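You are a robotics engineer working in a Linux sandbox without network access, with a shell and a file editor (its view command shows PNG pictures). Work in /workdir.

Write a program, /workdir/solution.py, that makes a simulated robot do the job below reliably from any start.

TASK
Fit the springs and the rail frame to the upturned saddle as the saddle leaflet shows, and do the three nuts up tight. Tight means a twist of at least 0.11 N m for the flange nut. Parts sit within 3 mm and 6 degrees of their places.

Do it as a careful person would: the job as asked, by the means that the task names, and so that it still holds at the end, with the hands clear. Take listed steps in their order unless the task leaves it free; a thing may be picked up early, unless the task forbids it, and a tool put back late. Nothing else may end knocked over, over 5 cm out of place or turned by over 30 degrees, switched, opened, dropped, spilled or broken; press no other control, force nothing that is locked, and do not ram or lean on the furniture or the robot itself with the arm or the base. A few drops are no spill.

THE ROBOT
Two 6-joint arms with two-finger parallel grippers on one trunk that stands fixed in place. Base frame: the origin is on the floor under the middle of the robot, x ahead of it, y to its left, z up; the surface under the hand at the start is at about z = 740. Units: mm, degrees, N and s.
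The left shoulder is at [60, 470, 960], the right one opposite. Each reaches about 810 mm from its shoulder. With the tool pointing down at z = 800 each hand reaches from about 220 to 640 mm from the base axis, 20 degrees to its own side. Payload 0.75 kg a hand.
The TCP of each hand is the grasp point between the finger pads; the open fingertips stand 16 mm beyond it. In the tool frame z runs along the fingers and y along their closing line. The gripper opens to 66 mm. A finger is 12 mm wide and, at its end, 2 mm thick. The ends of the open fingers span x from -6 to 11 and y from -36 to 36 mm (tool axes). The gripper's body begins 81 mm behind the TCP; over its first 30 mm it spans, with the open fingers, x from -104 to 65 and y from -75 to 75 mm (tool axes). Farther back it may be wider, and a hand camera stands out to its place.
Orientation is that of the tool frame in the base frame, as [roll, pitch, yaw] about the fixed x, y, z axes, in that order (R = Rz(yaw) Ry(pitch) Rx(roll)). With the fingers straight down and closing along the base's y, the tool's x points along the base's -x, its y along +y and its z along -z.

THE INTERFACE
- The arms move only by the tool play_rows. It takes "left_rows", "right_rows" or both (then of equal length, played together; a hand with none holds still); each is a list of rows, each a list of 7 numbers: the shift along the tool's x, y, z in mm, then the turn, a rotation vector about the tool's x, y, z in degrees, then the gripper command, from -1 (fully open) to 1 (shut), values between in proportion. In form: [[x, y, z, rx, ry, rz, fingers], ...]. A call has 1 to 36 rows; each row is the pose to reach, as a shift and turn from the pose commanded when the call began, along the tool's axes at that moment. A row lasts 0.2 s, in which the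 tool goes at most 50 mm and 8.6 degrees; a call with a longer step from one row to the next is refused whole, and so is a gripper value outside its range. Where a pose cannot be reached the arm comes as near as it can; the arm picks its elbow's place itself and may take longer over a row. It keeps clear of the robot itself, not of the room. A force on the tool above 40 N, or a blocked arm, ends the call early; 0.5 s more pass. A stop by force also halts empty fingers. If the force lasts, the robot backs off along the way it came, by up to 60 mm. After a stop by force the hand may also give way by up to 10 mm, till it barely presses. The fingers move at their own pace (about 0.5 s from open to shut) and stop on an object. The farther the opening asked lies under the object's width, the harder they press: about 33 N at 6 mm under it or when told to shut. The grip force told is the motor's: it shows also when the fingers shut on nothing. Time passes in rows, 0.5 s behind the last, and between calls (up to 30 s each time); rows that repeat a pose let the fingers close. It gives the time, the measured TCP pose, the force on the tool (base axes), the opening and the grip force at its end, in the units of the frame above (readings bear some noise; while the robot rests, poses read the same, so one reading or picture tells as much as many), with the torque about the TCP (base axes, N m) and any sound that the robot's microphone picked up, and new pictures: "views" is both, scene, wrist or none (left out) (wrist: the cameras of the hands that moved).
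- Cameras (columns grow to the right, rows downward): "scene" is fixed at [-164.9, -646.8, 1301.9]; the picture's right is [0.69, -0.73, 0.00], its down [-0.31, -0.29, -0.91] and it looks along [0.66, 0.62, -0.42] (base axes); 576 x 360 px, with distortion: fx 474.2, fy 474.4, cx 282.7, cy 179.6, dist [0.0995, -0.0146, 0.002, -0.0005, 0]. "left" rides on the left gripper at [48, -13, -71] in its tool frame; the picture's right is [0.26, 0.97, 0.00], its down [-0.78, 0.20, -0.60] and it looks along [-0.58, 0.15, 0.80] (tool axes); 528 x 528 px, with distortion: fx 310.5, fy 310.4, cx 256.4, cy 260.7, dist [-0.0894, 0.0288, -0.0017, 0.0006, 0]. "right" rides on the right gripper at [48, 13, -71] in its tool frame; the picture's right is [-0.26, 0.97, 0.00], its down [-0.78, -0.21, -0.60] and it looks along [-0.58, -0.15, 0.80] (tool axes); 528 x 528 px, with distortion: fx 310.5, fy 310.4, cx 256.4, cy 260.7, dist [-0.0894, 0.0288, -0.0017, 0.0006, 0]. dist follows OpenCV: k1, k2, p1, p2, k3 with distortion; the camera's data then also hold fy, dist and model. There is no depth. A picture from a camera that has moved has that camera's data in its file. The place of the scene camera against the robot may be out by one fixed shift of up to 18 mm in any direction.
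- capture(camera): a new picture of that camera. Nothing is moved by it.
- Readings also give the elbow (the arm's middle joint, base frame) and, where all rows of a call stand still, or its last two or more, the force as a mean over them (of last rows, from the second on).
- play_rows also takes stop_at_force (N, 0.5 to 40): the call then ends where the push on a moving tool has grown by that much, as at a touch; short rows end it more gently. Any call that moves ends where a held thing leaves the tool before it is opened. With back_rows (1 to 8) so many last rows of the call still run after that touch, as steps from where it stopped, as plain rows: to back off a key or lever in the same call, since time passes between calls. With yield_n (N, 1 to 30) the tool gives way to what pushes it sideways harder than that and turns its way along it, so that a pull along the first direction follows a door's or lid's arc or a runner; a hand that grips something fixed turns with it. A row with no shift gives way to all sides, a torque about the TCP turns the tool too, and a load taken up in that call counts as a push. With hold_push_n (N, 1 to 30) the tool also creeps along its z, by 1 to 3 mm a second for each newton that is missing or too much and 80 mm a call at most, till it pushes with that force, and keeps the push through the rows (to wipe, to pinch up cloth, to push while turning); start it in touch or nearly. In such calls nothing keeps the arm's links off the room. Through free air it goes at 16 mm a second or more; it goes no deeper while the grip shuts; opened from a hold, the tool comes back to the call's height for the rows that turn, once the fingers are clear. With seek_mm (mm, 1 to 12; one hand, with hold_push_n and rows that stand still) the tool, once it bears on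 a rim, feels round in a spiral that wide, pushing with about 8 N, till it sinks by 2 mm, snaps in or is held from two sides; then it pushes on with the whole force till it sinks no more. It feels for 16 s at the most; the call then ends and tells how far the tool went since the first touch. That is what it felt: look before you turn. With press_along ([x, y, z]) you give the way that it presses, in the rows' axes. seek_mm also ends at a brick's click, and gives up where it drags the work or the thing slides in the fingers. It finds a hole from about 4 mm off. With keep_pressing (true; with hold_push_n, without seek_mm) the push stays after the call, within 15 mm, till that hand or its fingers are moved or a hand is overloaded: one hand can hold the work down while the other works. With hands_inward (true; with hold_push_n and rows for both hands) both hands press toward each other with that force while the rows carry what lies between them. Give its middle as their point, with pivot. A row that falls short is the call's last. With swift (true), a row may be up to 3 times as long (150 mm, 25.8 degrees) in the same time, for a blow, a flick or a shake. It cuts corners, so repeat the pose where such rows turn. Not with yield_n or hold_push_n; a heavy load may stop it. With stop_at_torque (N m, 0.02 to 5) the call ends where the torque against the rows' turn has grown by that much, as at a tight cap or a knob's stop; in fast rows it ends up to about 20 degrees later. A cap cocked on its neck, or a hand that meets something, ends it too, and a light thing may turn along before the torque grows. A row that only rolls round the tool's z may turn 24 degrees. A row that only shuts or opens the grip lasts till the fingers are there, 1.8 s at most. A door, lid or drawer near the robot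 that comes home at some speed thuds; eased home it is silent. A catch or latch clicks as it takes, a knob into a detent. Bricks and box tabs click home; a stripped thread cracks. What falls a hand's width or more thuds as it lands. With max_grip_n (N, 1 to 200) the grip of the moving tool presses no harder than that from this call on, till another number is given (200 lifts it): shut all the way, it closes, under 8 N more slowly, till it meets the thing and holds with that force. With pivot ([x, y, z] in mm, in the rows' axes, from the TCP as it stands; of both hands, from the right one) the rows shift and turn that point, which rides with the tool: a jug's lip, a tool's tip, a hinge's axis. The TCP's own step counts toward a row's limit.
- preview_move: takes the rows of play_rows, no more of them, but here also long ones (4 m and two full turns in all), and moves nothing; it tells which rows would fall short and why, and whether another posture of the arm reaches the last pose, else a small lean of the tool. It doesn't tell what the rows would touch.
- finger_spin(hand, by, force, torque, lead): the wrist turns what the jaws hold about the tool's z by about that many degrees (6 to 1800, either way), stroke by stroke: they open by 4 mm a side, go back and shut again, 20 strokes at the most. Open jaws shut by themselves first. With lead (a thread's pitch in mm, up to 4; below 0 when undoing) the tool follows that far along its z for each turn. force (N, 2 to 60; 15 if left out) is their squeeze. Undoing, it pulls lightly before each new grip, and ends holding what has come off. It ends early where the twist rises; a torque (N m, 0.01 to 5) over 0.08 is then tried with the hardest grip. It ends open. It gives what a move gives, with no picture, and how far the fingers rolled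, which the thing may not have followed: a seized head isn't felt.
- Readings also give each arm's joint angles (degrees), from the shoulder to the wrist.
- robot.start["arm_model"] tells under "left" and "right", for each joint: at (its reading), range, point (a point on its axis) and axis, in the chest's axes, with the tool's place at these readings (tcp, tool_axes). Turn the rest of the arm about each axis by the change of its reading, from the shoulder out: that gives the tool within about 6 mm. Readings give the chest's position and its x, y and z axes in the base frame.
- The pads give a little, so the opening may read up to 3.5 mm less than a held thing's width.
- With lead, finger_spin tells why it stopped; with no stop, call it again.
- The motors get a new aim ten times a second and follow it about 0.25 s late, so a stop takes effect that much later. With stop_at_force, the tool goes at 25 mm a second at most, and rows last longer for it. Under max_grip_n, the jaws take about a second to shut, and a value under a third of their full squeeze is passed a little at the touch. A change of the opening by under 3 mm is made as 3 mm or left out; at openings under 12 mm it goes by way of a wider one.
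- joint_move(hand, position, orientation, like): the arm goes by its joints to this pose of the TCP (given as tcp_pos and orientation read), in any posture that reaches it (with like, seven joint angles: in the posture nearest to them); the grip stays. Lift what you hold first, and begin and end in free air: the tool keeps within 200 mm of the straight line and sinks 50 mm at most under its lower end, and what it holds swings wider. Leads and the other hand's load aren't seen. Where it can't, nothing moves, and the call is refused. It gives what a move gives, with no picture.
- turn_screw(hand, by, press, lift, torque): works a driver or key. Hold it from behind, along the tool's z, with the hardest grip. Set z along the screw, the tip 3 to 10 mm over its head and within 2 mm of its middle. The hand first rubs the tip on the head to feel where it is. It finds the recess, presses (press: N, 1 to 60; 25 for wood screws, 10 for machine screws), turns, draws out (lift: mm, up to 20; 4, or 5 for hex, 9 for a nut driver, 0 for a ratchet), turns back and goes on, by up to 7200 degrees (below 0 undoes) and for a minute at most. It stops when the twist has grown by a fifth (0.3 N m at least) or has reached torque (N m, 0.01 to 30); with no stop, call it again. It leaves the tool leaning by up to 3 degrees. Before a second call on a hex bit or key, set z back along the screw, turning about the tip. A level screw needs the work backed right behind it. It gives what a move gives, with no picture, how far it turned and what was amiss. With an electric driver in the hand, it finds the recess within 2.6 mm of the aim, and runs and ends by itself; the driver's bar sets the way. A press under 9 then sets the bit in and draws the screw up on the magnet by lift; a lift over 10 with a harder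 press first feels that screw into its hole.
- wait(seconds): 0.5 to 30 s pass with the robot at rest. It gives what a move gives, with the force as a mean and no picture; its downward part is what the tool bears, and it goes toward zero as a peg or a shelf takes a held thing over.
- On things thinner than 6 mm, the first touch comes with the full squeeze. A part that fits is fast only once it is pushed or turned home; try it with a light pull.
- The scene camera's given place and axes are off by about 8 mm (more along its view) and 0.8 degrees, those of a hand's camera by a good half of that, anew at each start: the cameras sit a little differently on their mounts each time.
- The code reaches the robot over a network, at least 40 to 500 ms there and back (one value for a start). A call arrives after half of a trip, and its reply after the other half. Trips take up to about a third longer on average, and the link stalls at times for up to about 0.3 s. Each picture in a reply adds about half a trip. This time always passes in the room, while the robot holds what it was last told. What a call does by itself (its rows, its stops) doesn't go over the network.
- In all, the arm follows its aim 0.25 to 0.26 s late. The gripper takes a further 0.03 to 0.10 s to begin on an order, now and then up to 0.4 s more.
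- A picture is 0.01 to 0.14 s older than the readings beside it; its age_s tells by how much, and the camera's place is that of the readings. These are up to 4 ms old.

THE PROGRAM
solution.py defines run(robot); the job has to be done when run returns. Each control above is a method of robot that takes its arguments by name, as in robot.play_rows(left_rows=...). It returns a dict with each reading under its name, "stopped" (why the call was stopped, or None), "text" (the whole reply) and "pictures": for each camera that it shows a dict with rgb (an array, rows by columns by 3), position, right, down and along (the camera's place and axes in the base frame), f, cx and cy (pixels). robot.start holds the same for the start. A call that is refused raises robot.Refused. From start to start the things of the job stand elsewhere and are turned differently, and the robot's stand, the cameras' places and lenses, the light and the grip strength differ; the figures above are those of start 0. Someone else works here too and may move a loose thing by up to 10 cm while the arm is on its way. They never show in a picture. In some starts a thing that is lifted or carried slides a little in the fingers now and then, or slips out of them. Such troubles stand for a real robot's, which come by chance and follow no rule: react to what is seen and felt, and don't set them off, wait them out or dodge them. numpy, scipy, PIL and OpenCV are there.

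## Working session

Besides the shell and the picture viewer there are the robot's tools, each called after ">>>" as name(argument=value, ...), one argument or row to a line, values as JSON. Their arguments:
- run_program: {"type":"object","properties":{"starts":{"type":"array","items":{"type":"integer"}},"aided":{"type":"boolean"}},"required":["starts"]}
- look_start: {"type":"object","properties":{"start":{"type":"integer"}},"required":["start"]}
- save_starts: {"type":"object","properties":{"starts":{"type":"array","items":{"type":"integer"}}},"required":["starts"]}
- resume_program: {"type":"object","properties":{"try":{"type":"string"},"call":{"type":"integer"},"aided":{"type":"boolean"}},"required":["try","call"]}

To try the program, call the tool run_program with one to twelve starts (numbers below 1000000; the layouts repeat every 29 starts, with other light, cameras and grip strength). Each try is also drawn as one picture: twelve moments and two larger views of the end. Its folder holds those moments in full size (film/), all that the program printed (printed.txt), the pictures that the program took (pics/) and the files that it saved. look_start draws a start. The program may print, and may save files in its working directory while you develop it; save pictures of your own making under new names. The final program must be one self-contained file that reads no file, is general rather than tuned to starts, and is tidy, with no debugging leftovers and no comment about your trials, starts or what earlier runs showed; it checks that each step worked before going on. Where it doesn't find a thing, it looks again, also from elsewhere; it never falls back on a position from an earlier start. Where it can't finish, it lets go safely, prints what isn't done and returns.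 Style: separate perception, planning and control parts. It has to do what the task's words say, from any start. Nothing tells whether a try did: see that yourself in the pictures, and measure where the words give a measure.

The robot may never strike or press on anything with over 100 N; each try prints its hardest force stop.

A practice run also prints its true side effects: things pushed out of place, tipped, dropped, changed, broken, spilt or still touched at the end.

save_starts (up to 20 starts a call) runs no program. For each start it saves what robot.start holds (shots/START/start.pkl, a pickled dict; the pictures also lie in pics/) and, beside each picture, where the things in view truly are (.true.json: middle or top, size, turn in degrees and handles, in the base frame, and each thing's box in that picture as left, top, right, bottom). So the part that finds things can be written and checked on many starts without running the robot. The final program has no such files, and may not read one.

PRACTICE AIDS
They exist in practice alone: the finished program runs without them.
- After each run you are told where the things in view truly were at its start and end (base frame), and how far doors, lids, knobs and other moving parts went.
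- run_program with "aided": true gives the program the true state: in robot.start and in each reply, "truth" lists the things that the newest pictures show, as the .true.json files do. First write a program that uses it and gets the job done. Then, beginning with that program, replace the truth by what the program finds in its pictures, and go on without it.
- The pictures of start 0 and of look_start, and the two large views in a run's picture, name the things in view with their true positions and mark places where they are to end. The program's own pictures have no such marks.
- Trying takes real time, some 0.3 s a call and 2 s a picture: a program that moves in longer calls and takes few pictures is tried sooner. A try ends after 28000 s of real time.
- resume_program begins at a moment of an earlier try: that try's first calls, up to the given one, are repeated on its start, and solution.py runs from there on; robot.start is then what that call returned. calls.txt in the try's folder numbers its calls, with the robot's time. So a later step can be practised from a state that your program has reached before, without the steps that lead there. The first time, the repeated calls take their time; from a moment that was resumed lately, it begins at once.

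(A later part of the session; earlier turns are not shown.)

```bash
cd /workdir && ls && wc -l src/*.py && cat src/10_geometry.py src/20_solids.py src/30_picture.py src/40_kit.py
```

```text
dev
old
pics
runs
shots
solution.py
src
start0
tmp
   102 src/10_geometry.py
   217 src/20_solids.py
   246 src/30_picture.py
   271 src/40_kit.py
   132 src/50_kinematics.py
   325 src/60_scene.py
   345 src/70_planning.py
   255 src/80_arm.py
   175 src/85_handling.py
   141 src/87_nuts.py
   242 src/90_job.py
  2451 total
import copy
import itertools
from collections import namedtuple
from functools import cached_property

import cv2
import numpy as np
from scipy.interpolate import CubicSpline
from scipy.linalg import block_diag
from scipy.spatial import ConvexHull
from scipy.spatial.transform import Rotation


# ======================================================================================
# Geometry (mm and degrees; a pose is a 4 x 4 matrix)
# ======================================================================================

X_AXIS, Y_AXIS, Z_AXIS = np.eye(3)


def unit(v):
    v = np.asarray(v, float)
    return v / np.maximum(np.linalg.norm(v, axis=-1, keepdims=True), 1e-9)


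def length(v):
    return float(np.linalg.norm(v))


def turn(rotvec):
    return cv2.Rodrigues(np.radians(np.asarray(rotvec, float)))[0]


def rotvec_of(matrix):
    return Rotation.from_matrix(matrix[:3, :3]).as_rotvec(degrees=True)


def pose(place=(0, 0, 0), rotation=None):
    matrix = np.eye(4)
    matrix[:3, 3] = place
    if rotation is not None:
        matrix[:3, :3] = rotation
    return matrix


def flat_pose(x, y, z, yaw=0.0):
    return pose((x, y, z), turn(yaw * Z_AXIS))


def inverse(matrix):
    return pose(-matrix[:3, :3].T @ matrix[:3, 3], matrix[:3, :3].T)


def carry(matrix, points):
    return np.asarray(points, float) @ matrix[:3, :3].T + matrix[:3, 3]


def nudged(matrix, twist):
    """The pose shifted by twist[:3] and turned about its own origin by twist[3:]."""
    return pose(matrix[:3, 3] + twist[:3], turn(twist[3:]) @ matrix[:3, :3])


def twist_between(start, end):
    return np.r_[end[:3, 3] - start[:3, 3], rotvec_of(end[:3, :3] @ start[:3, :3].T)]


def shifted(matrix, shift):
    return pose(matrix[:3, 3] + shift, matrix[:3, :3])


def turned_about(matrix, point, rotvec):
    rotation = turn(rotvec)
    return pose(point + rotation @ (matrix[:3, 3] - point), rotation @ matrix[:3, :3])


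def angle_between(a, b):
    return float(np.degrees(np.arctan2(length(np.cross(a, b)), np.dot(a, b))))


def swing(a, b):
    """The shortest rotation vector that takes direction a to direction b."""
    return unit(np.cross(a, b)) * angle_between(a, b)


def bearing(v):
    return float(np.degrees(np.arctan2(v[1], v[0])))


def wrapped(angle, period=360.0):
    return (angle + period / 2) % period - period / 2


def circle(count):
    angles = (np.arange(count) + 0.5) * 2 * np.pi / count
    return np.c_[np.cos(angles), np.sin(angles), np.zeros(count)]


def along(start, end, step):
    count = max(1, int(round(length(np.subtract(end, start)) / step)))
    return start + (np.arange(count)[:, None] + 0.5) / count * np.subtract(end, start)


# ======================================================================================
# Solids: each gives its outline as seen from an eye, and where rays strike it
# ======================================================================================

DARK, LIGHT, IRON, STEEL, BRASS, COIL = range(6)    # how a solid stands out from what is behind it
WIRE, HOLE, CREASE = range(6, 9)                    # marks on a body: a bright line, a dark spot, any edge


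def grazing(points, tangents, outward, eye, rounding):
    """Outline points of a rounded edge, with the normals of their planes through the eye."""
    normals = unit(np.cross(tangents, points - eye))
    normals *= np.where(np.sum(normals * outward, 1) < 0, -1.0, 1.0)[:, None]
    return points + rounding * normals, normals


def wall_outline(base, outward, low, high, eye, rounding):
    """The outline of an upright wall: its far edge where it faces the eye, else its near one."""
    near, far = (high, low) if eye[2] > (low + high) / 2 else (low, high)
    facing = np.sum((eye - base) * outward, 1) > 0
    points = base - rounding * outward
    heights = np.where(facing, far, near)
    points[:, 2] = heights + rounding * np.sign((low + high) / 2 - heights)
    return (*grazing(points, np.cross(Z_AXIS, outward), outward, eye, rounding), facing)


def slab_span(eye, rays, low, high):
    rise = np.where(np.abs(rays[:, 2]) < 1e-6, 1e-6, rays[:, 2])
    a, b = (low - eye[2]) / rise, (high - eye[2]) / rise
    return np.maximum(np.minimum(a, b), 0.0), np.maximum(a, b)


class Rod:
    def __init__(self, start, end, radius, look, step=2.5):
        self.start, self.end = np.array(start, float), np.array(end, float)
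        self.radius, self.look = radius, look
        self.axis, self.span = unit(self.end - self.start), length(self.end - self.start)
        self.line = along(self.start, self.end, step)

    def outline(self, eye):
        side = unit(np.cross(self.axis, self.line - eye))
        normals = np.r_[side, -side]
        return np.r_[self.line, self.line] + self.radius * normals, normals

    def strike(self, eye, rays):
        offset, slant = self.start - eye, rays @ self.axis
        place = (slant * (rays @ offset) - offset @ self.axis) / np.maximum(1 - slant ** 2, 1e-6)
        nearest = offset + np.clip(place, 0, self.span)[:, None] * self.axis
        depth = np.sum(nearest * rays, 1)
        gap = np.sum(nearest ** 2, 1) - depth ** 2
        return np.where((gap < self.radius ** 2) & (depth > 0), depth, np.inf)

    def surface(self):
        return self.line, np.full(len(self.line), self.radius)


class Disc:
    """An upright cylinder, with or without a bore. edges: which of its edges show well."""

    def __init__(self, x, y, radius, low, high, look, bore=0.0, rounding=0.0, edges=("rim",), step=2.0):
        self.centre, self.radius, self.low, self.high = np.array([x, y, 0.0]), radius, low, high
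        self.look, self.bore, self.rounding, self.edges = look, bore, rounding, edges
        self.ring = circle(max(10, int(round(2 * np.pi * radius / step))))
        self.flank = Rod((x, y, low), (x, y, high), radius, look)

    def outline(self, eye):
        pieces = [(np.zeros((0, 3)), np.zeros((0, 3)))]
        if "rim" in self.edges or "top" in self.edges:
            points, normals, facing = wall_outline(self.centre + self.radius * self.ring, self.ring,
                                                   self.low, self.high, eye, self.rounding)
            keep = np.ones_like(facing) if "rim" in self.edges else ~facing
            pieces.append((points[keep], normals[keep]))
        if "flank" in self.edges and length((eye - self.centre)[:2]) > 2 * self.radius:
            pieces.append(self.flank.outline(eye))
        if "bore" in self.edges:
            ring = circle(16)
            pieces.append(wall_outline(self.centre + self.bore * ring, -ring, self.low, self.high, eye, 0)[:2])
        return tuple(np.concatenate(column) for column in zip(*pieces))

    def strike(self, eye, rays):
        enter, leave = slab_span(eye, rays, self.low, self.high)
        offset, flat = (eye - self.centre)[:2], rays[:, :2]
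        speed, lead = np.maximum(np.sum(flat ** 2, 1), 1e-9), flat @ offset

        def radius2(depth):
            return offset @ offset + 2 * lead * depth + speed * depth ** 2

        nearest = np.clip(-lead / speed, enter, np.maximum(leave, enter))
        struck = (leave > enter) & (radius2(nearest) < self.radius ** 2)
        struck &= np.maximum(radius2(enter), radius2(leave)) > self.bore ** 2
        side = (-lead - np.sqrt(np.maximum(lead ** 2 - speed * (offset @ offset - self.radius ** 2), 0))) / speed
        return np.where(struck, np.maximum(enter, side), np.inf)

    def surface(self):
        levels = np.linspace(self.low, self.high, 2 + int((self.high - self.low) / 6))
        rings = [self.centre + self.radius * self.ring[::2] + z * Z_AXIS for z in levels]
        rings.append(self.centre + self.radius / 2 * self.ring[::3] + self.high * Z_AXIS)
        points = np.concatenate(rings)
        return points, np.zeros(len(points))


class Ring:
    """A round mark on whichever of a body's level faces is turned to the eye. side: 1 its near part, -1 its far part."""

    def __init__(self, x, y, radius, low, high, look, side=0, step=2.0):
        self.centre, self.radius, self.low, self.high = np.array([x, y, 0.0]), radius, low, high
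        self.look, self.side = look, side
        self.ring = circle(max(12, int(round(2 * np.pi * radius / step))))

    def outline(self, eye):
        points = self.centre + self.radius * self.ring + (self.high if eye[2] > self.low else self.low) * Z_AXIS
        keep = self.side * np.sum(unit(eye - points) * self.ring, 1) >= 0.05 * abs(self.side)
        return grazing(points[keep], np.cross(Z_AXIS, self.ring[keep]), self.ring[keep], eye, 0)

    def strike(self, eye, rays):
        return np.full(len(rays), np.inf)

    def surface(self):
        return np.zeros((0, 3)), np.zeros(0)


class Prism:
    """An upright prism over a polygon that is given anticlockwise."""

    def __init__(self, corners, low, high, look, rounding=0.0, edges=("rim",), step=2.5):
        self.corners = np.c_[np.array(corners, float), np.zeros(len(corners))]
        self.low, self.high, self.look, self.rounding, self.edges = low, high, look, rounding, edges
        self.sides = np.roll(self.corners, -1, 0) - self.corners
        lines = [along(a, a + side, step) for a, side in zip(self.corners, self.sides)]
        self.base = np.concatenate(lines)
        self.outward = np.repeat(unit(np.cross(self.sides, Z_AXIS)), [len(line) for line in lines], 0)

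    def outline(self, eye):
        points, normals, facing = wall_outline(self.base, self.outward, self.low, self.high, eye, self.rounding)
        keep = np.full(len(points), "rim" in self.edges) | (~facing & ("top" in self.edges))
        return points[keep], normals[keep]

    def covers(self, points):
        above = self.corners[:, 1] > points[:, 1:2]
        run = self.sides[:, 0] / np.where(np.abs(self.sides[:, 1]) < 1e-9, 1e-9, self.sides[:, 1])
        crossing = self.corners[:, 0] + (points[:, 1:2] - self.corners[:, 1]) * run > points[:, :1]
        return np.sum((above != np.roll(above, -1, 1)) & crossing, 1) % 2 == 1

    def strike(self, eye, rays):
        enter, leave = slab_span(eye, rays, self.low, self.high)
        struck = np.full(len(rays), np.inf)
        for share in (1.0, 0.5, 0.0):
            depth = enter + share * (leave - enter)
            struck = np.where((leave > enter) & self.covers(eye + depth[:, None] * rays), depth, struck)
        return struck

    def surface(self):
        points = np.r_[self.base + self.low * Z_AXIS, self.base + self.high * Z_AXIS]
        return points, np.zeros(len(points))


class Skirt:
    """The saddle's wall, whose top is a round bead along a closed curve."""

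    look = DARK

    def __init__(self, half_curve, height, radius, count=200):
        half = np.array(half_curve, float)
        knots = np.r_[half, half[-2::-1] * (-1, 1)]
        steps = np.r_[0, np.cumsum(np.linalg.norm(np.diff(knots, axis=0), axis=1))]
        spline = CubicSpline(steps, knots, bc_type="periodic")
        places = np.arange(count) * steps[-1] / count
        self.line = np.c_[spline(places), np.full(count, height)]
        self.tangents = unit(np.c_[spline(places, 1), np.zeros(count)])
        self.outward = np.cross(self.tangents, Z_AXIS)
        self.height, self.radius = height, radius
        self.outer = Prism((self.line + radius * self.outward)[::4, :2], 0, height, DARK)
        self.inner = Prism((self.line - radius * self.outward)[::4, :2], 0, height, DARK)

    def outline(self, eye):
        sight = unit(self.line - eye)
        lean = np.sum(sight * self.outward, 1)
        side = np.sign(lean)[:, None] * self.outward
        points, normals = grazing(self.line, self.tangents, side, eye, self.radius)
        keep = (lean > 0.2) | (lean < -0.08)
        return points[keep], normals[keep]

    def strike(self, eye, rays):
        enter, leave = slab_span(eye, rays, 0.0, self.height)
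        top, foot = eye + enter[:, None] * rays, eye + leave[:, None] * rays
        floor = top + (foot - top) * 0.3
        inside = self.inner.covers(top) & self.inner.covers(floor)
        struck = (self.outer.covers(top) | self.outer.covers(floor) | self.outer.covers(foot)) & ~inside
        return np.where(struck & (leave > enter), enter, np.inf)

    def surface(self):
        return self.line, np.full(len(self.line), self.radius)


class Hull:
    """The convex hull of some points; it only hides and obstructs."""

    def __init__(self, points):
        self.planes = np.unique(np.round(ConvexHull(points).equations, 6), axis=0)

    def hides(self, eye, rays, margin):
        height, rate = self.planes[:, :3] @ eye + self.planes[:, 3] - margin, rays @ self.planes[:, :3].T
        depth = -height / np.where(np.abs(rate) < 1e-9, 1e-9, rate)
        return np.where(rate < 0, depth, 0).max(1) < np.where(rate >= 0, depth, np.inf).min(1)

    def distance(self, points):
        return (self.planes[:, :3] @ points.T + self.planes[:, 3:]).max(0)


def box(x0, x1, y0, y1):
    return [(x0, y0), (x1, y0), (x1, y1), (x0, y1)]


def mirrored(half):
    """A polygon or point set from its half at x >= 0."""
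    return list(half) + [(-x, y) for x, y in half[::-1] if x > 0]


class Body:
    """Solids that move as one. Its pose is None while its place is unknown."""

    def __init__(self, solids, where=None):
        self.solids, self.pose = solids, where
        self.sharp = solids[0].look != COIL     # whether its outline is fine enough to steer by

    def outline(self, eye):
        local = carry(inverse(self.pose), eye)
        pieces = [solid.outline(local) for solid in self.solids]
        looks = np.repeat([solid.look for solid in self.solids], [len(points) for points, _ in pieces])
        points, normals = (np.concatenate(column) for column in zip(*pieces))
        return carry(self.pose, points), normals @ self.pose[:3, :3].T, looks

    def strikes(self, eye, rays):
        local, turned = carry(inverse(self.pose), eye), rays @ self.pose[:3, :3]
        return [(solid.look, solid.strike(local, turned)) for solid in self.solids]

    def surface(self):
        points, radii = (np.concatenate(column) for column in zip(*(solid.surface() for solid in self.solids)))
        return carry(self.pose, points), radii

    def at(self, where):
        return Body(self.solids, where)


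# ======================================================================================
# Perception: pictures, their edges, and poses fitted to the edges
# ======================================================================================


class Picture:
    """A hand camera's picture. Its pose (x right, y down, z along the view) is set from outside."""

    def __init__(self, data):
< truncated lines 377-567 >
...steps = steps + np.linalg.solve(self.information, self.slopes.T @ (weights * misses) - steps)
        return steps

    def _search(self, reach):
        guesses = np.random.default_rng(0).normal(0, 1.15, (self.GUESSES, len(self.steps)))
        guesses[0] = 0
        wide = 1.5 + reach / 6
        scores = self._match(guesses, wide, 1 + self.count // 250)[1].sum(1)
        tolerances = np.geomspace(wide, 1.5, 7)
        ends = np.array([self._descend(guess, tolerances) for guess in guesses[np.argsort(-scores)[:8]]])
        self.steps = ends[np.argmax(self._match(ends, 2.0)[1].sum(1) - 0.5 * np.sum(ends ** 2, 1))]


def fit_body(body, pictures, others, spread):
    def sight(where):
        views = [clear_edges(picture, [body.at(where)], others) for picture in pictures]
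        return [(edges, edges.slopes(where[:3, 3])) for edges in views]

    return Fit(sight, [body.pose], spread)


# ======================================================================================
# The kit. Places are in the board's frame: its origin is the middle of its top, y runs
# from the saddle's nose to its rear
# ======================================================================================

TABLE_Z, BOARD_THICKNESS = 740.0, 9.0
BOARD_HALF = np.array([150.0, 370.0])
TABLE_CORNER = np.array([-205.0, 430.0])
STAND_FRONT, STAND_TOP = 175.0, 825.0       # of the robot's own stand, in the base frame
SADDLE_ON_BOARD = flat_pose(-25, 4, 0)
STUD_TIPS = np.array([(-60, 76, 112.2), (60, 76, 112.2), (0, -94.1, 82.0)])     # in the saddle's frame
PLATE_TOP = 23.2
PLATE = mirrored([(0, 67.9), (60.1, 49.9), (82, 55.8), (86.1, 82), (66, 104), (0, 113.9)])
RIM = [(0, -126.5), (11, -123.5), (18.2, -115), (21, -102), (22.4, -81), (25.2, -59), (31.2, -35.4), (43.1, -10),
       (57, 7.3), (78.4, 28.4), (92, 48), (97.2, 66.5), (94.1, 88), (80, 107.8), (59.6, 118.8), (34.3, 124.9),
       (0, 127.3)]
FRAME_ON_POSTS = flat_pose(-40, -241, 35.5)
FRAME_EYES = np.array([(-60, 76, 0), (60, 76, 0), (0, -94.1, -26.6)])
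TUBE = np.array([0, -7.1, 25.1])
FRAME_LYING = pose((0, 0, 14.5), turn(9.5 * X_AXIS))
LEAN = 14.5     # of a large spring that stands with one side on the board and the other on the table
NUT_FLATS, NUT_LEAD = 13.0, 1.25
NUT_SLIDES, NUT_SEATS = 7.3, 15.4       # how far below a stud's tip a nut meets the thread, and its seat


def saddle_body():
    solids = [Skirt(RIM, 28.1, 2.5), Prism(PLATE, 21.2, PLATE_TOP, IRON),
              Prism(box(-15, 15, -114.1, -72.2), 21.5, 22.7, IRON), Disc(0, -94.1, 7, 23, 30, STEEL, edges=())]
    solids += [Disc(x, y, 2.65, 24.2, 24.7, BRASS) for x, y in mirrored([(0, 103.8), (28, 99.8), (10, -110.1)])]
    solids += [Disc(x, y, 4, 30, z - 18, STEEL, edges=()) for x, y, z in STUD_TIPS]
    solids += [Disc(x, y, 4, z - 18, z, STEEL, rounding=0.8, edges=("top", "flank")) for x, y, z in STUD_TIPS]
    return Body(solids, SADDLE_ON_BOARD)


def board_body():
    x, y = BOARD_HALF
    solids = [Prism(box(-x, x, -y, y), -BOARD_THICKNESS, 0, LIGHT, edges=("top",), step=5)]
    solids += [Disc(x - 25, y + 5, 7.3, 0, 24.5, LIGHT, rounding=1.0, edges=("top",))
               for x, y in mirrored([(108.5, 57), (61.8, 130), (38.6, -59.3), (0, -139.8)])]
    solids += [Disc(x, y, 8, 0, z, DARK, edges=("flank",)) for x, y, z in carry(FRAME_ON_POSTS, FRAME_EYES)]
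    return Body(solids, np.eye(4))


def surroundings():
    """Points and radii of what is not drawn: the low seats of the parts, the leaflet and what lies beyond it."""
    def patch(xs, ys, z, radius):
        return [(x, y, z, radius) for x in xs for y in ys]

    seats = patch((-95, -20), (190, 330), 6, 11) + patch((56, 63, 70, 77, 84), (253, 317), 6, 4)
    seats += patch((75,), (-177, -239, -301), 6, 7)
    leaflet = [(176 + 0.53 * z, y, z - 9, 10) for z in range(0, 300, 12) for y in range(-490, -59, 14)]
    beyond = patch(range(200, 300, 14), range(-40, 410, 14), 45, 10) + patch(range(90, 300, 14), range(-560, -499, 14), 30, 10)
    return np.array(seats + leaflet + beyond, float)


def floor_height(points):
    on_board = np.all(np.abs(points[..., :2]) < BOARD_HALF + 1, -1)
    on_table = (points[..., 0] > TABLE_CORNER[0] - 8) & (points[..., 1] < TABLE_CORNER[1] + 8)
    return np.where(on_board, 0.0, np.where(on_table, -BOARD_THICKNESS, -200.0))


def frame_solids():
    bends = np.array([(56.5, 63.6, 1.2), (46.4, 47.3, 2.8), (21.1, 23.7, 2.7), (21.1, -36.4, 2.2),
                      (9.6, -67.4, -23.8), (3.5, -87.7, -22.6)])
    solids = [Rod(a * (side, 1, 1), b * (side, 1, 1), 3.0, IRON) for side in (-1, 1) for a, b in zip(bends, bends[1:])]
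    solids += [Disc(x, y, radius, z, z + 3, IRON, bore=5.5, rounding=0.5, edges=("rim", "bore"))
               for (x, y, z), radius in zip(FRAME_EYES, (11.1, 11.1, 13.1))]
    solids += [Prism(box(x, x + 10.5, -18.7, 4.1), -2, 12.4, STEEL, rounding=1.0) for x in (-24.2, 13.7)]
    return solids + [Disc(0, TUBE[1], 14.4, -4, TUBE[2], STEEL, bore=11.3, rounding=0.4, edges=("top",))]


def hexagon(flats):
    return circle(6)[:, :2] * flats / np.sqrt(3)


def ring_probes(radius, heights, count=10):
    return np.concatenate([circle(count) * radius + z * Z_AXIS for z in heights])


class Kind:
    """A sort of part. Its own frame has z up, as it is fitted.

    period: the yaw after which it looks the same (0: round); evidence: the picture layer that shows it;
    inside and outside: points where that layer should and should not show something.
    """

    def __init__(self, name, solids, period, evidence, inside, outside, least_score=0.45, least_share=0.5):
        self.name, self.solids, self.period = name, solids, period
        self.least_score, self.least_share = least_score, least_share
        self.evidence, self.inside, self.outside = evidence, np.array(inside, float), np.array(outside, float)
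        points, radii = Body(solids, np.eye(4)).surface()
        self.height = float(np.max(points[:, 2] + radii))
        self.radius = float(np.max(np.linalg.norm(points[:, :2], axis=1) + radii))


def cup_kind(name, spigot_up):
    flange, spigot = (0, 3) if spigot_up else (6, 0)
    solids = [Disc(0, 0, 21, flange, flange + 3, IRON, bore=4.5),
              Disc(0, 0, 12.8, spigot, spigot + 6, IRON, bore=4.5),
              Ring(0, 0, 21, flange, flange + 3, CREASE, side=1), Ring(0, 0, 4.5, 0, 9, HOLE, side=-1, step=1.0)]
    solids += [Ring(0, 0, 12.7, 0, 9, CREASE, side=1)] if spigot_up else []
    return Kind(name, solids, 0, "plain grey", np.r_[ring_probes(17, [4]), ring_probes(10, [6], 5)], ring_probes(27, [4]))


def spring_kind(name, radius, height):
    """Its outline is a little inside its true size, because the chrome mirrors the wood at its edges."""
    levels = np.linspace(4, height - 2, 4)
    solids = [Disc(0, 0, radius - 0.4, 1.7, height + 0.2, COIL, bore=radius - 4.5, rounding=2.0, edges=("rim", "flank")),
              Ring(0, 0, radius - 2.5, 1, height - 1, WIRE)]
    kind = Kind(name, solids, 0, "coil", ring_probes(radius - 3, levels, 8), ring_probes(radius + 7, levels, 8), 0.25, 0.3)
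    kind.radius, kind.height = radius, height
    return kind


def brace_kind():
    solids = [Disc(x, 0, 10.8, 0, 4, STEEL, bore=5.0, rounding=0.4, edges=("top",)) for x in (-60, 60)]
    solids.append(Prism(box(-53, 53, -8, 8), 0, 4, STEEL, rounding=0.4, edges=("top",)))
    line = np.linspace(-50, 50, 9)
    return Kind("cross brace", solids, 180, "plain grey",
                [(x, y, 4) for x in line for y in (-4, 4)] + [(x, y, 4) for x in (-61, 61) for y in (-8, 8)],
                [(x, y, 3) for x in line for y in (-14, 14)] + [(x, y, 3) for x in (-77, 77) for y in (-3, 0, 3)])


def frame_kind():
    solids = frame_solids()
    rails = np.concatenate([solid.line[2::5] for solid in solids if isinstance(solid, Rod)])
    eyes = np.concatenate([eye + circle(4) * 8.5 for eye in FRAME_EYES])
    beside = np.r_[rails + 10 * X_AXIS, rails - 10 * X_AXIS]
    beside = beside[np.linalg.norm(beside[:, None, :2] - np.r_[rails, [TUBE]][:, :2], axis=2).min(1) > 8]
    return Kind("rail frame", solids, 360, "grey", np.r_[rails, eyes, [(-19, -7, 12), (19, -7, 12)]], beside, 0.15)


LOWER_CUP, UPPER_CUP = cup_kind("lower spring cup", True), cup_kind("upper spring cup", False)
LARGE_SPRING, NOSE_SPRING = spring_kind("large spring", 19.8, 60), spring_kind("nose spring", 11.8, 40.5)
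FRAME, BRACE = frame_kind(), brace_kind()
NUT = Kind("flange nut", [Disc(0, 0, 9, 0, 2, BRASS, bore=4, step=1.0),
                          Prism(hexagon(NUT_FLATS), 2, 11, BRASS, rounding=0.3, step=1.0)],
           60, "brass", ring_probes(5, [3, 9], 6), ring_probes(15, [6]))


EYES = {BRACE: [(-60, 0, 0), (60, 0, 0)],        # with how much later than the others each meets its stud
        FRAME: np.c_[FRAME_EYES[:, :2], FRAME_EYES[:, 2] + STUD_TIPS[0, 2] - STUD_TIPS[:, 2]]}
SEATS = {LOWER_CUP: [(-95, 190, 8), (-20, 190, 8)], UPPER_CUP: [(-95, 330, 4), (-20, 330, 4)], BRACE: [(70, 285, 9)],
         NUT: [(75, -177, 8), (75, -239, 8), (75, -301, 8)], FRAME: [tuple(FRAME_ON_POSTS[:3, 3])]}


def support_height(kind, point):
    """The height at which a part of that kind rests there: on its seat, the board or the table."""
    seats = [z for x, y, z in SEATS.get(kind, ()) if length(point[:2] - (x, y)) < 5]
    return seats[0] if seats else float(floor_height(point))


class Part(Body):
    def __init__(self, kind, where):
        super().__init__(kind.solids, where)
        self.kind, self.place = kind, None      # place: its pose in the saddle's frame, once it is fitted
        self.doubtful = False                   # whether it was only just made out

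    @property
    def middle(self):
        return carry(self.pose, self.kind.height / 2 * Z_AXIS)

    @property
    def lying(self):
        return abs(self.pose[2, 2]) < 0.7

    def like_poses(self):
        """The poses that it may be taken to have: a spring is the same end for end."""
        flipped = self.pose @ pose((0, 0, self.kind.height), turn(180 * Y_AXIS))
        return [self.pose, flipped] if self.lying and not self.sharp else [self.pose]


class Step:
    """A part and its place in the saddle's frame.

    gates: the heights over that place at which it has to pass over something, the highest first;
    drop: the height at which it is let go.
    """

    def __init__(self, kind, stud, z, collar=None, drop=0.0):
        x, y, tip = STUD_TIPS[stud]
        self.kind, self.drop, self.tried = kind, drop, False
        self.place = pose({FRAME: (0, 0, z), BRACE: (0, y, z)}.get(kind, (x, y, z)))
        self.gates = [tip - z] + ([collar] if collar else [])
        self.name = kind.name if kind.period > 60 else f"{kind.name} on the {('near', 'far', 'nose')[stud]} stud"


def leaflet_steps():
    """The parts in the order in which the leaflet puts them on."""
    rear = (1, 0)
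    return ([Step(LOWER_CUP, stud, PLATE_TOP, drop=4.8) for stud in rear]
            + [Step(LARGE_SPRING, stud, 26.3, collar=6.0) for stud in rear]
            + [Step(UPPER_CUP, stud, 80.2) for stud in rear]
            + [Step(NOSE_SPRING, 2, 22.7, collar=7.3), Step(FRAME, 0, 89.2), Step(BRACE, 0, 92.2)]
            + [Step(NUT, stud, STUD_TIPS[stud, 2] - NUT_SLIDES) for stud in (*rear, 2)])


# ======================================================================================
# The hand, in the tool's frame
# ======================================================================================

FULL_OPENING = 66.0
FINGERTIP = np.array([4.7, 0.0, 15.7])      # midway between the ends of the two fingers
MOUNTS = {"left": pose((48.2, -12.8, -71), turn((-31.16, -23.98, 72.43))),
          "right": pose((48.2, 12.8, -71), turn((-25.68, -33.36, 100.79)))}
FINGER_CORNERS = [np.array(corners, float) for corners in (      # y counts from the finger's tip outward
    [(10.2, 0.2, 15.7), (-0.8, 0.1, 15.6), (10, 3, 15.7), (-0.8, 3, 15.6),
     (-26, 7, -53), (22, 5.5, -42), (20.5, 26, -40), (-24, 28, -53)],
    [(x, y, z) for y in (5.5, 23.5)
     for x, z in ((22, -40), (27.5, -44), (29.5, -49), (28, -55), (21, -59), (21, -70), (-26, -70), (-26, -53))])]
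FINGER_HULLS = [Hull(corners) for corners in FINGER_CORNERS]
FINGER_RIDGES = np.array([[(9.1, 0.23, 15.72), (0.3, 0.13, 15.6)], [(-1.2, 0.24, 14.4), (-19.8, 5.39, -37.2)],
                          [(9.6, 3.75, 12.6), (16.4, 17.67, -20.5)]])


class Hand:
    """The gripper's body as convex pieces. Its camera stands to one side, `sign` along y."""

    BLOCKS = (((-26, 26), (-75, 75), (-79, -100)), ((-28, 20), (-23, 23), (-100, -140)),
              ((-36, 36), (-36, 36), (-140, -220)), ((-105, -30), (-27, 27), (-90, -138)))

    def __init__(self, sign):
        camera = list(itertools.product((46, 65), (6, 23), (-69, -88))) + [(22, 9, -86), (22, 2, -86), (22, 5, -94)]
        self.pieces = [np.array(list(itertools.product(*spans)), float) for spans in self.BLOCKS]
        self.pieces.append(np.array(camera, float) * (1, sign, 1))
        self.hulls = [Hull(corners) for corners in self.pieces]
        self.corners = np.concatenate(self.pieces)


HANDS = {"left": Hand(-1), "right": Hand(1)}


def finger_frames(opening):
    """Maps from the tool's frame to each finger's."""
    return [(np.array([1, side, 1]), np.array([0, opening / 2, 0])) for side in (1, -1)]


def free_of_fingers(picture, mount, opening):
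    """Where the picture is not covered by the fingers."""
    columns, rows = picture.size // 4
    grid = np.stack(np.meshgrid(np.arange(columns), np.arange(rows)), -1).reshape(-1, 2) * 4 + 1.5
    rays = picture.rays(grid) @ picture.pose[:3, :3] @ mount[:3, :3].T
    hidden = np.zeros(len(rays), bool)
    for mirror, shift in finger_frames(opening):
        for hull in FINGER_HULLS:
            hidden |= hull.hides(mount[:3, 3] * mirror - shift, rays * mirror, 0.6)
    mask = cv2.resize(hidden.reshape(rows, columns).astype(np.uint8), tuple(picture.size), interpolation=cv2.INTER_NEAREST)
    return cv2.dilate(mask, np.ones((9, 9))) == 0


def fit_mount(side, views):
    """The camera's pose in the tool's frame, from pictures of the open fingers (with their openings)."""
    def sight(mount):
        pairs = []
        for picture, opening in views:
            picture = copy.copy(picture)
            picture.pose, outlines = mount, []
            for mirror, shift in finger_frames(opening):
                ridges = (FINGER_RIDGES + shift) * mirror
                for start, end in ridges:
                    line = along(start, end, 1.2)
                    outlines.append(grazing(line, unit(end - start), line - ridges.mean((0, 1)), picture.eye, 0))
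            points, normals = (np.concatenate(column) for column in zip(*outlines))
            keep = picture.framed(picture.project(points))
            edges = Edges(picture, points[keep], normals[keep], np.full(keep.sum(), IRON))
            pairs.append((edges, -edges.slopes(picture.eye)))
        return pairs

    return Fit(sight, [MOUNTS[side]], np.diag([3, 3, 3, 0.3, 0.3, 0.3]))
```

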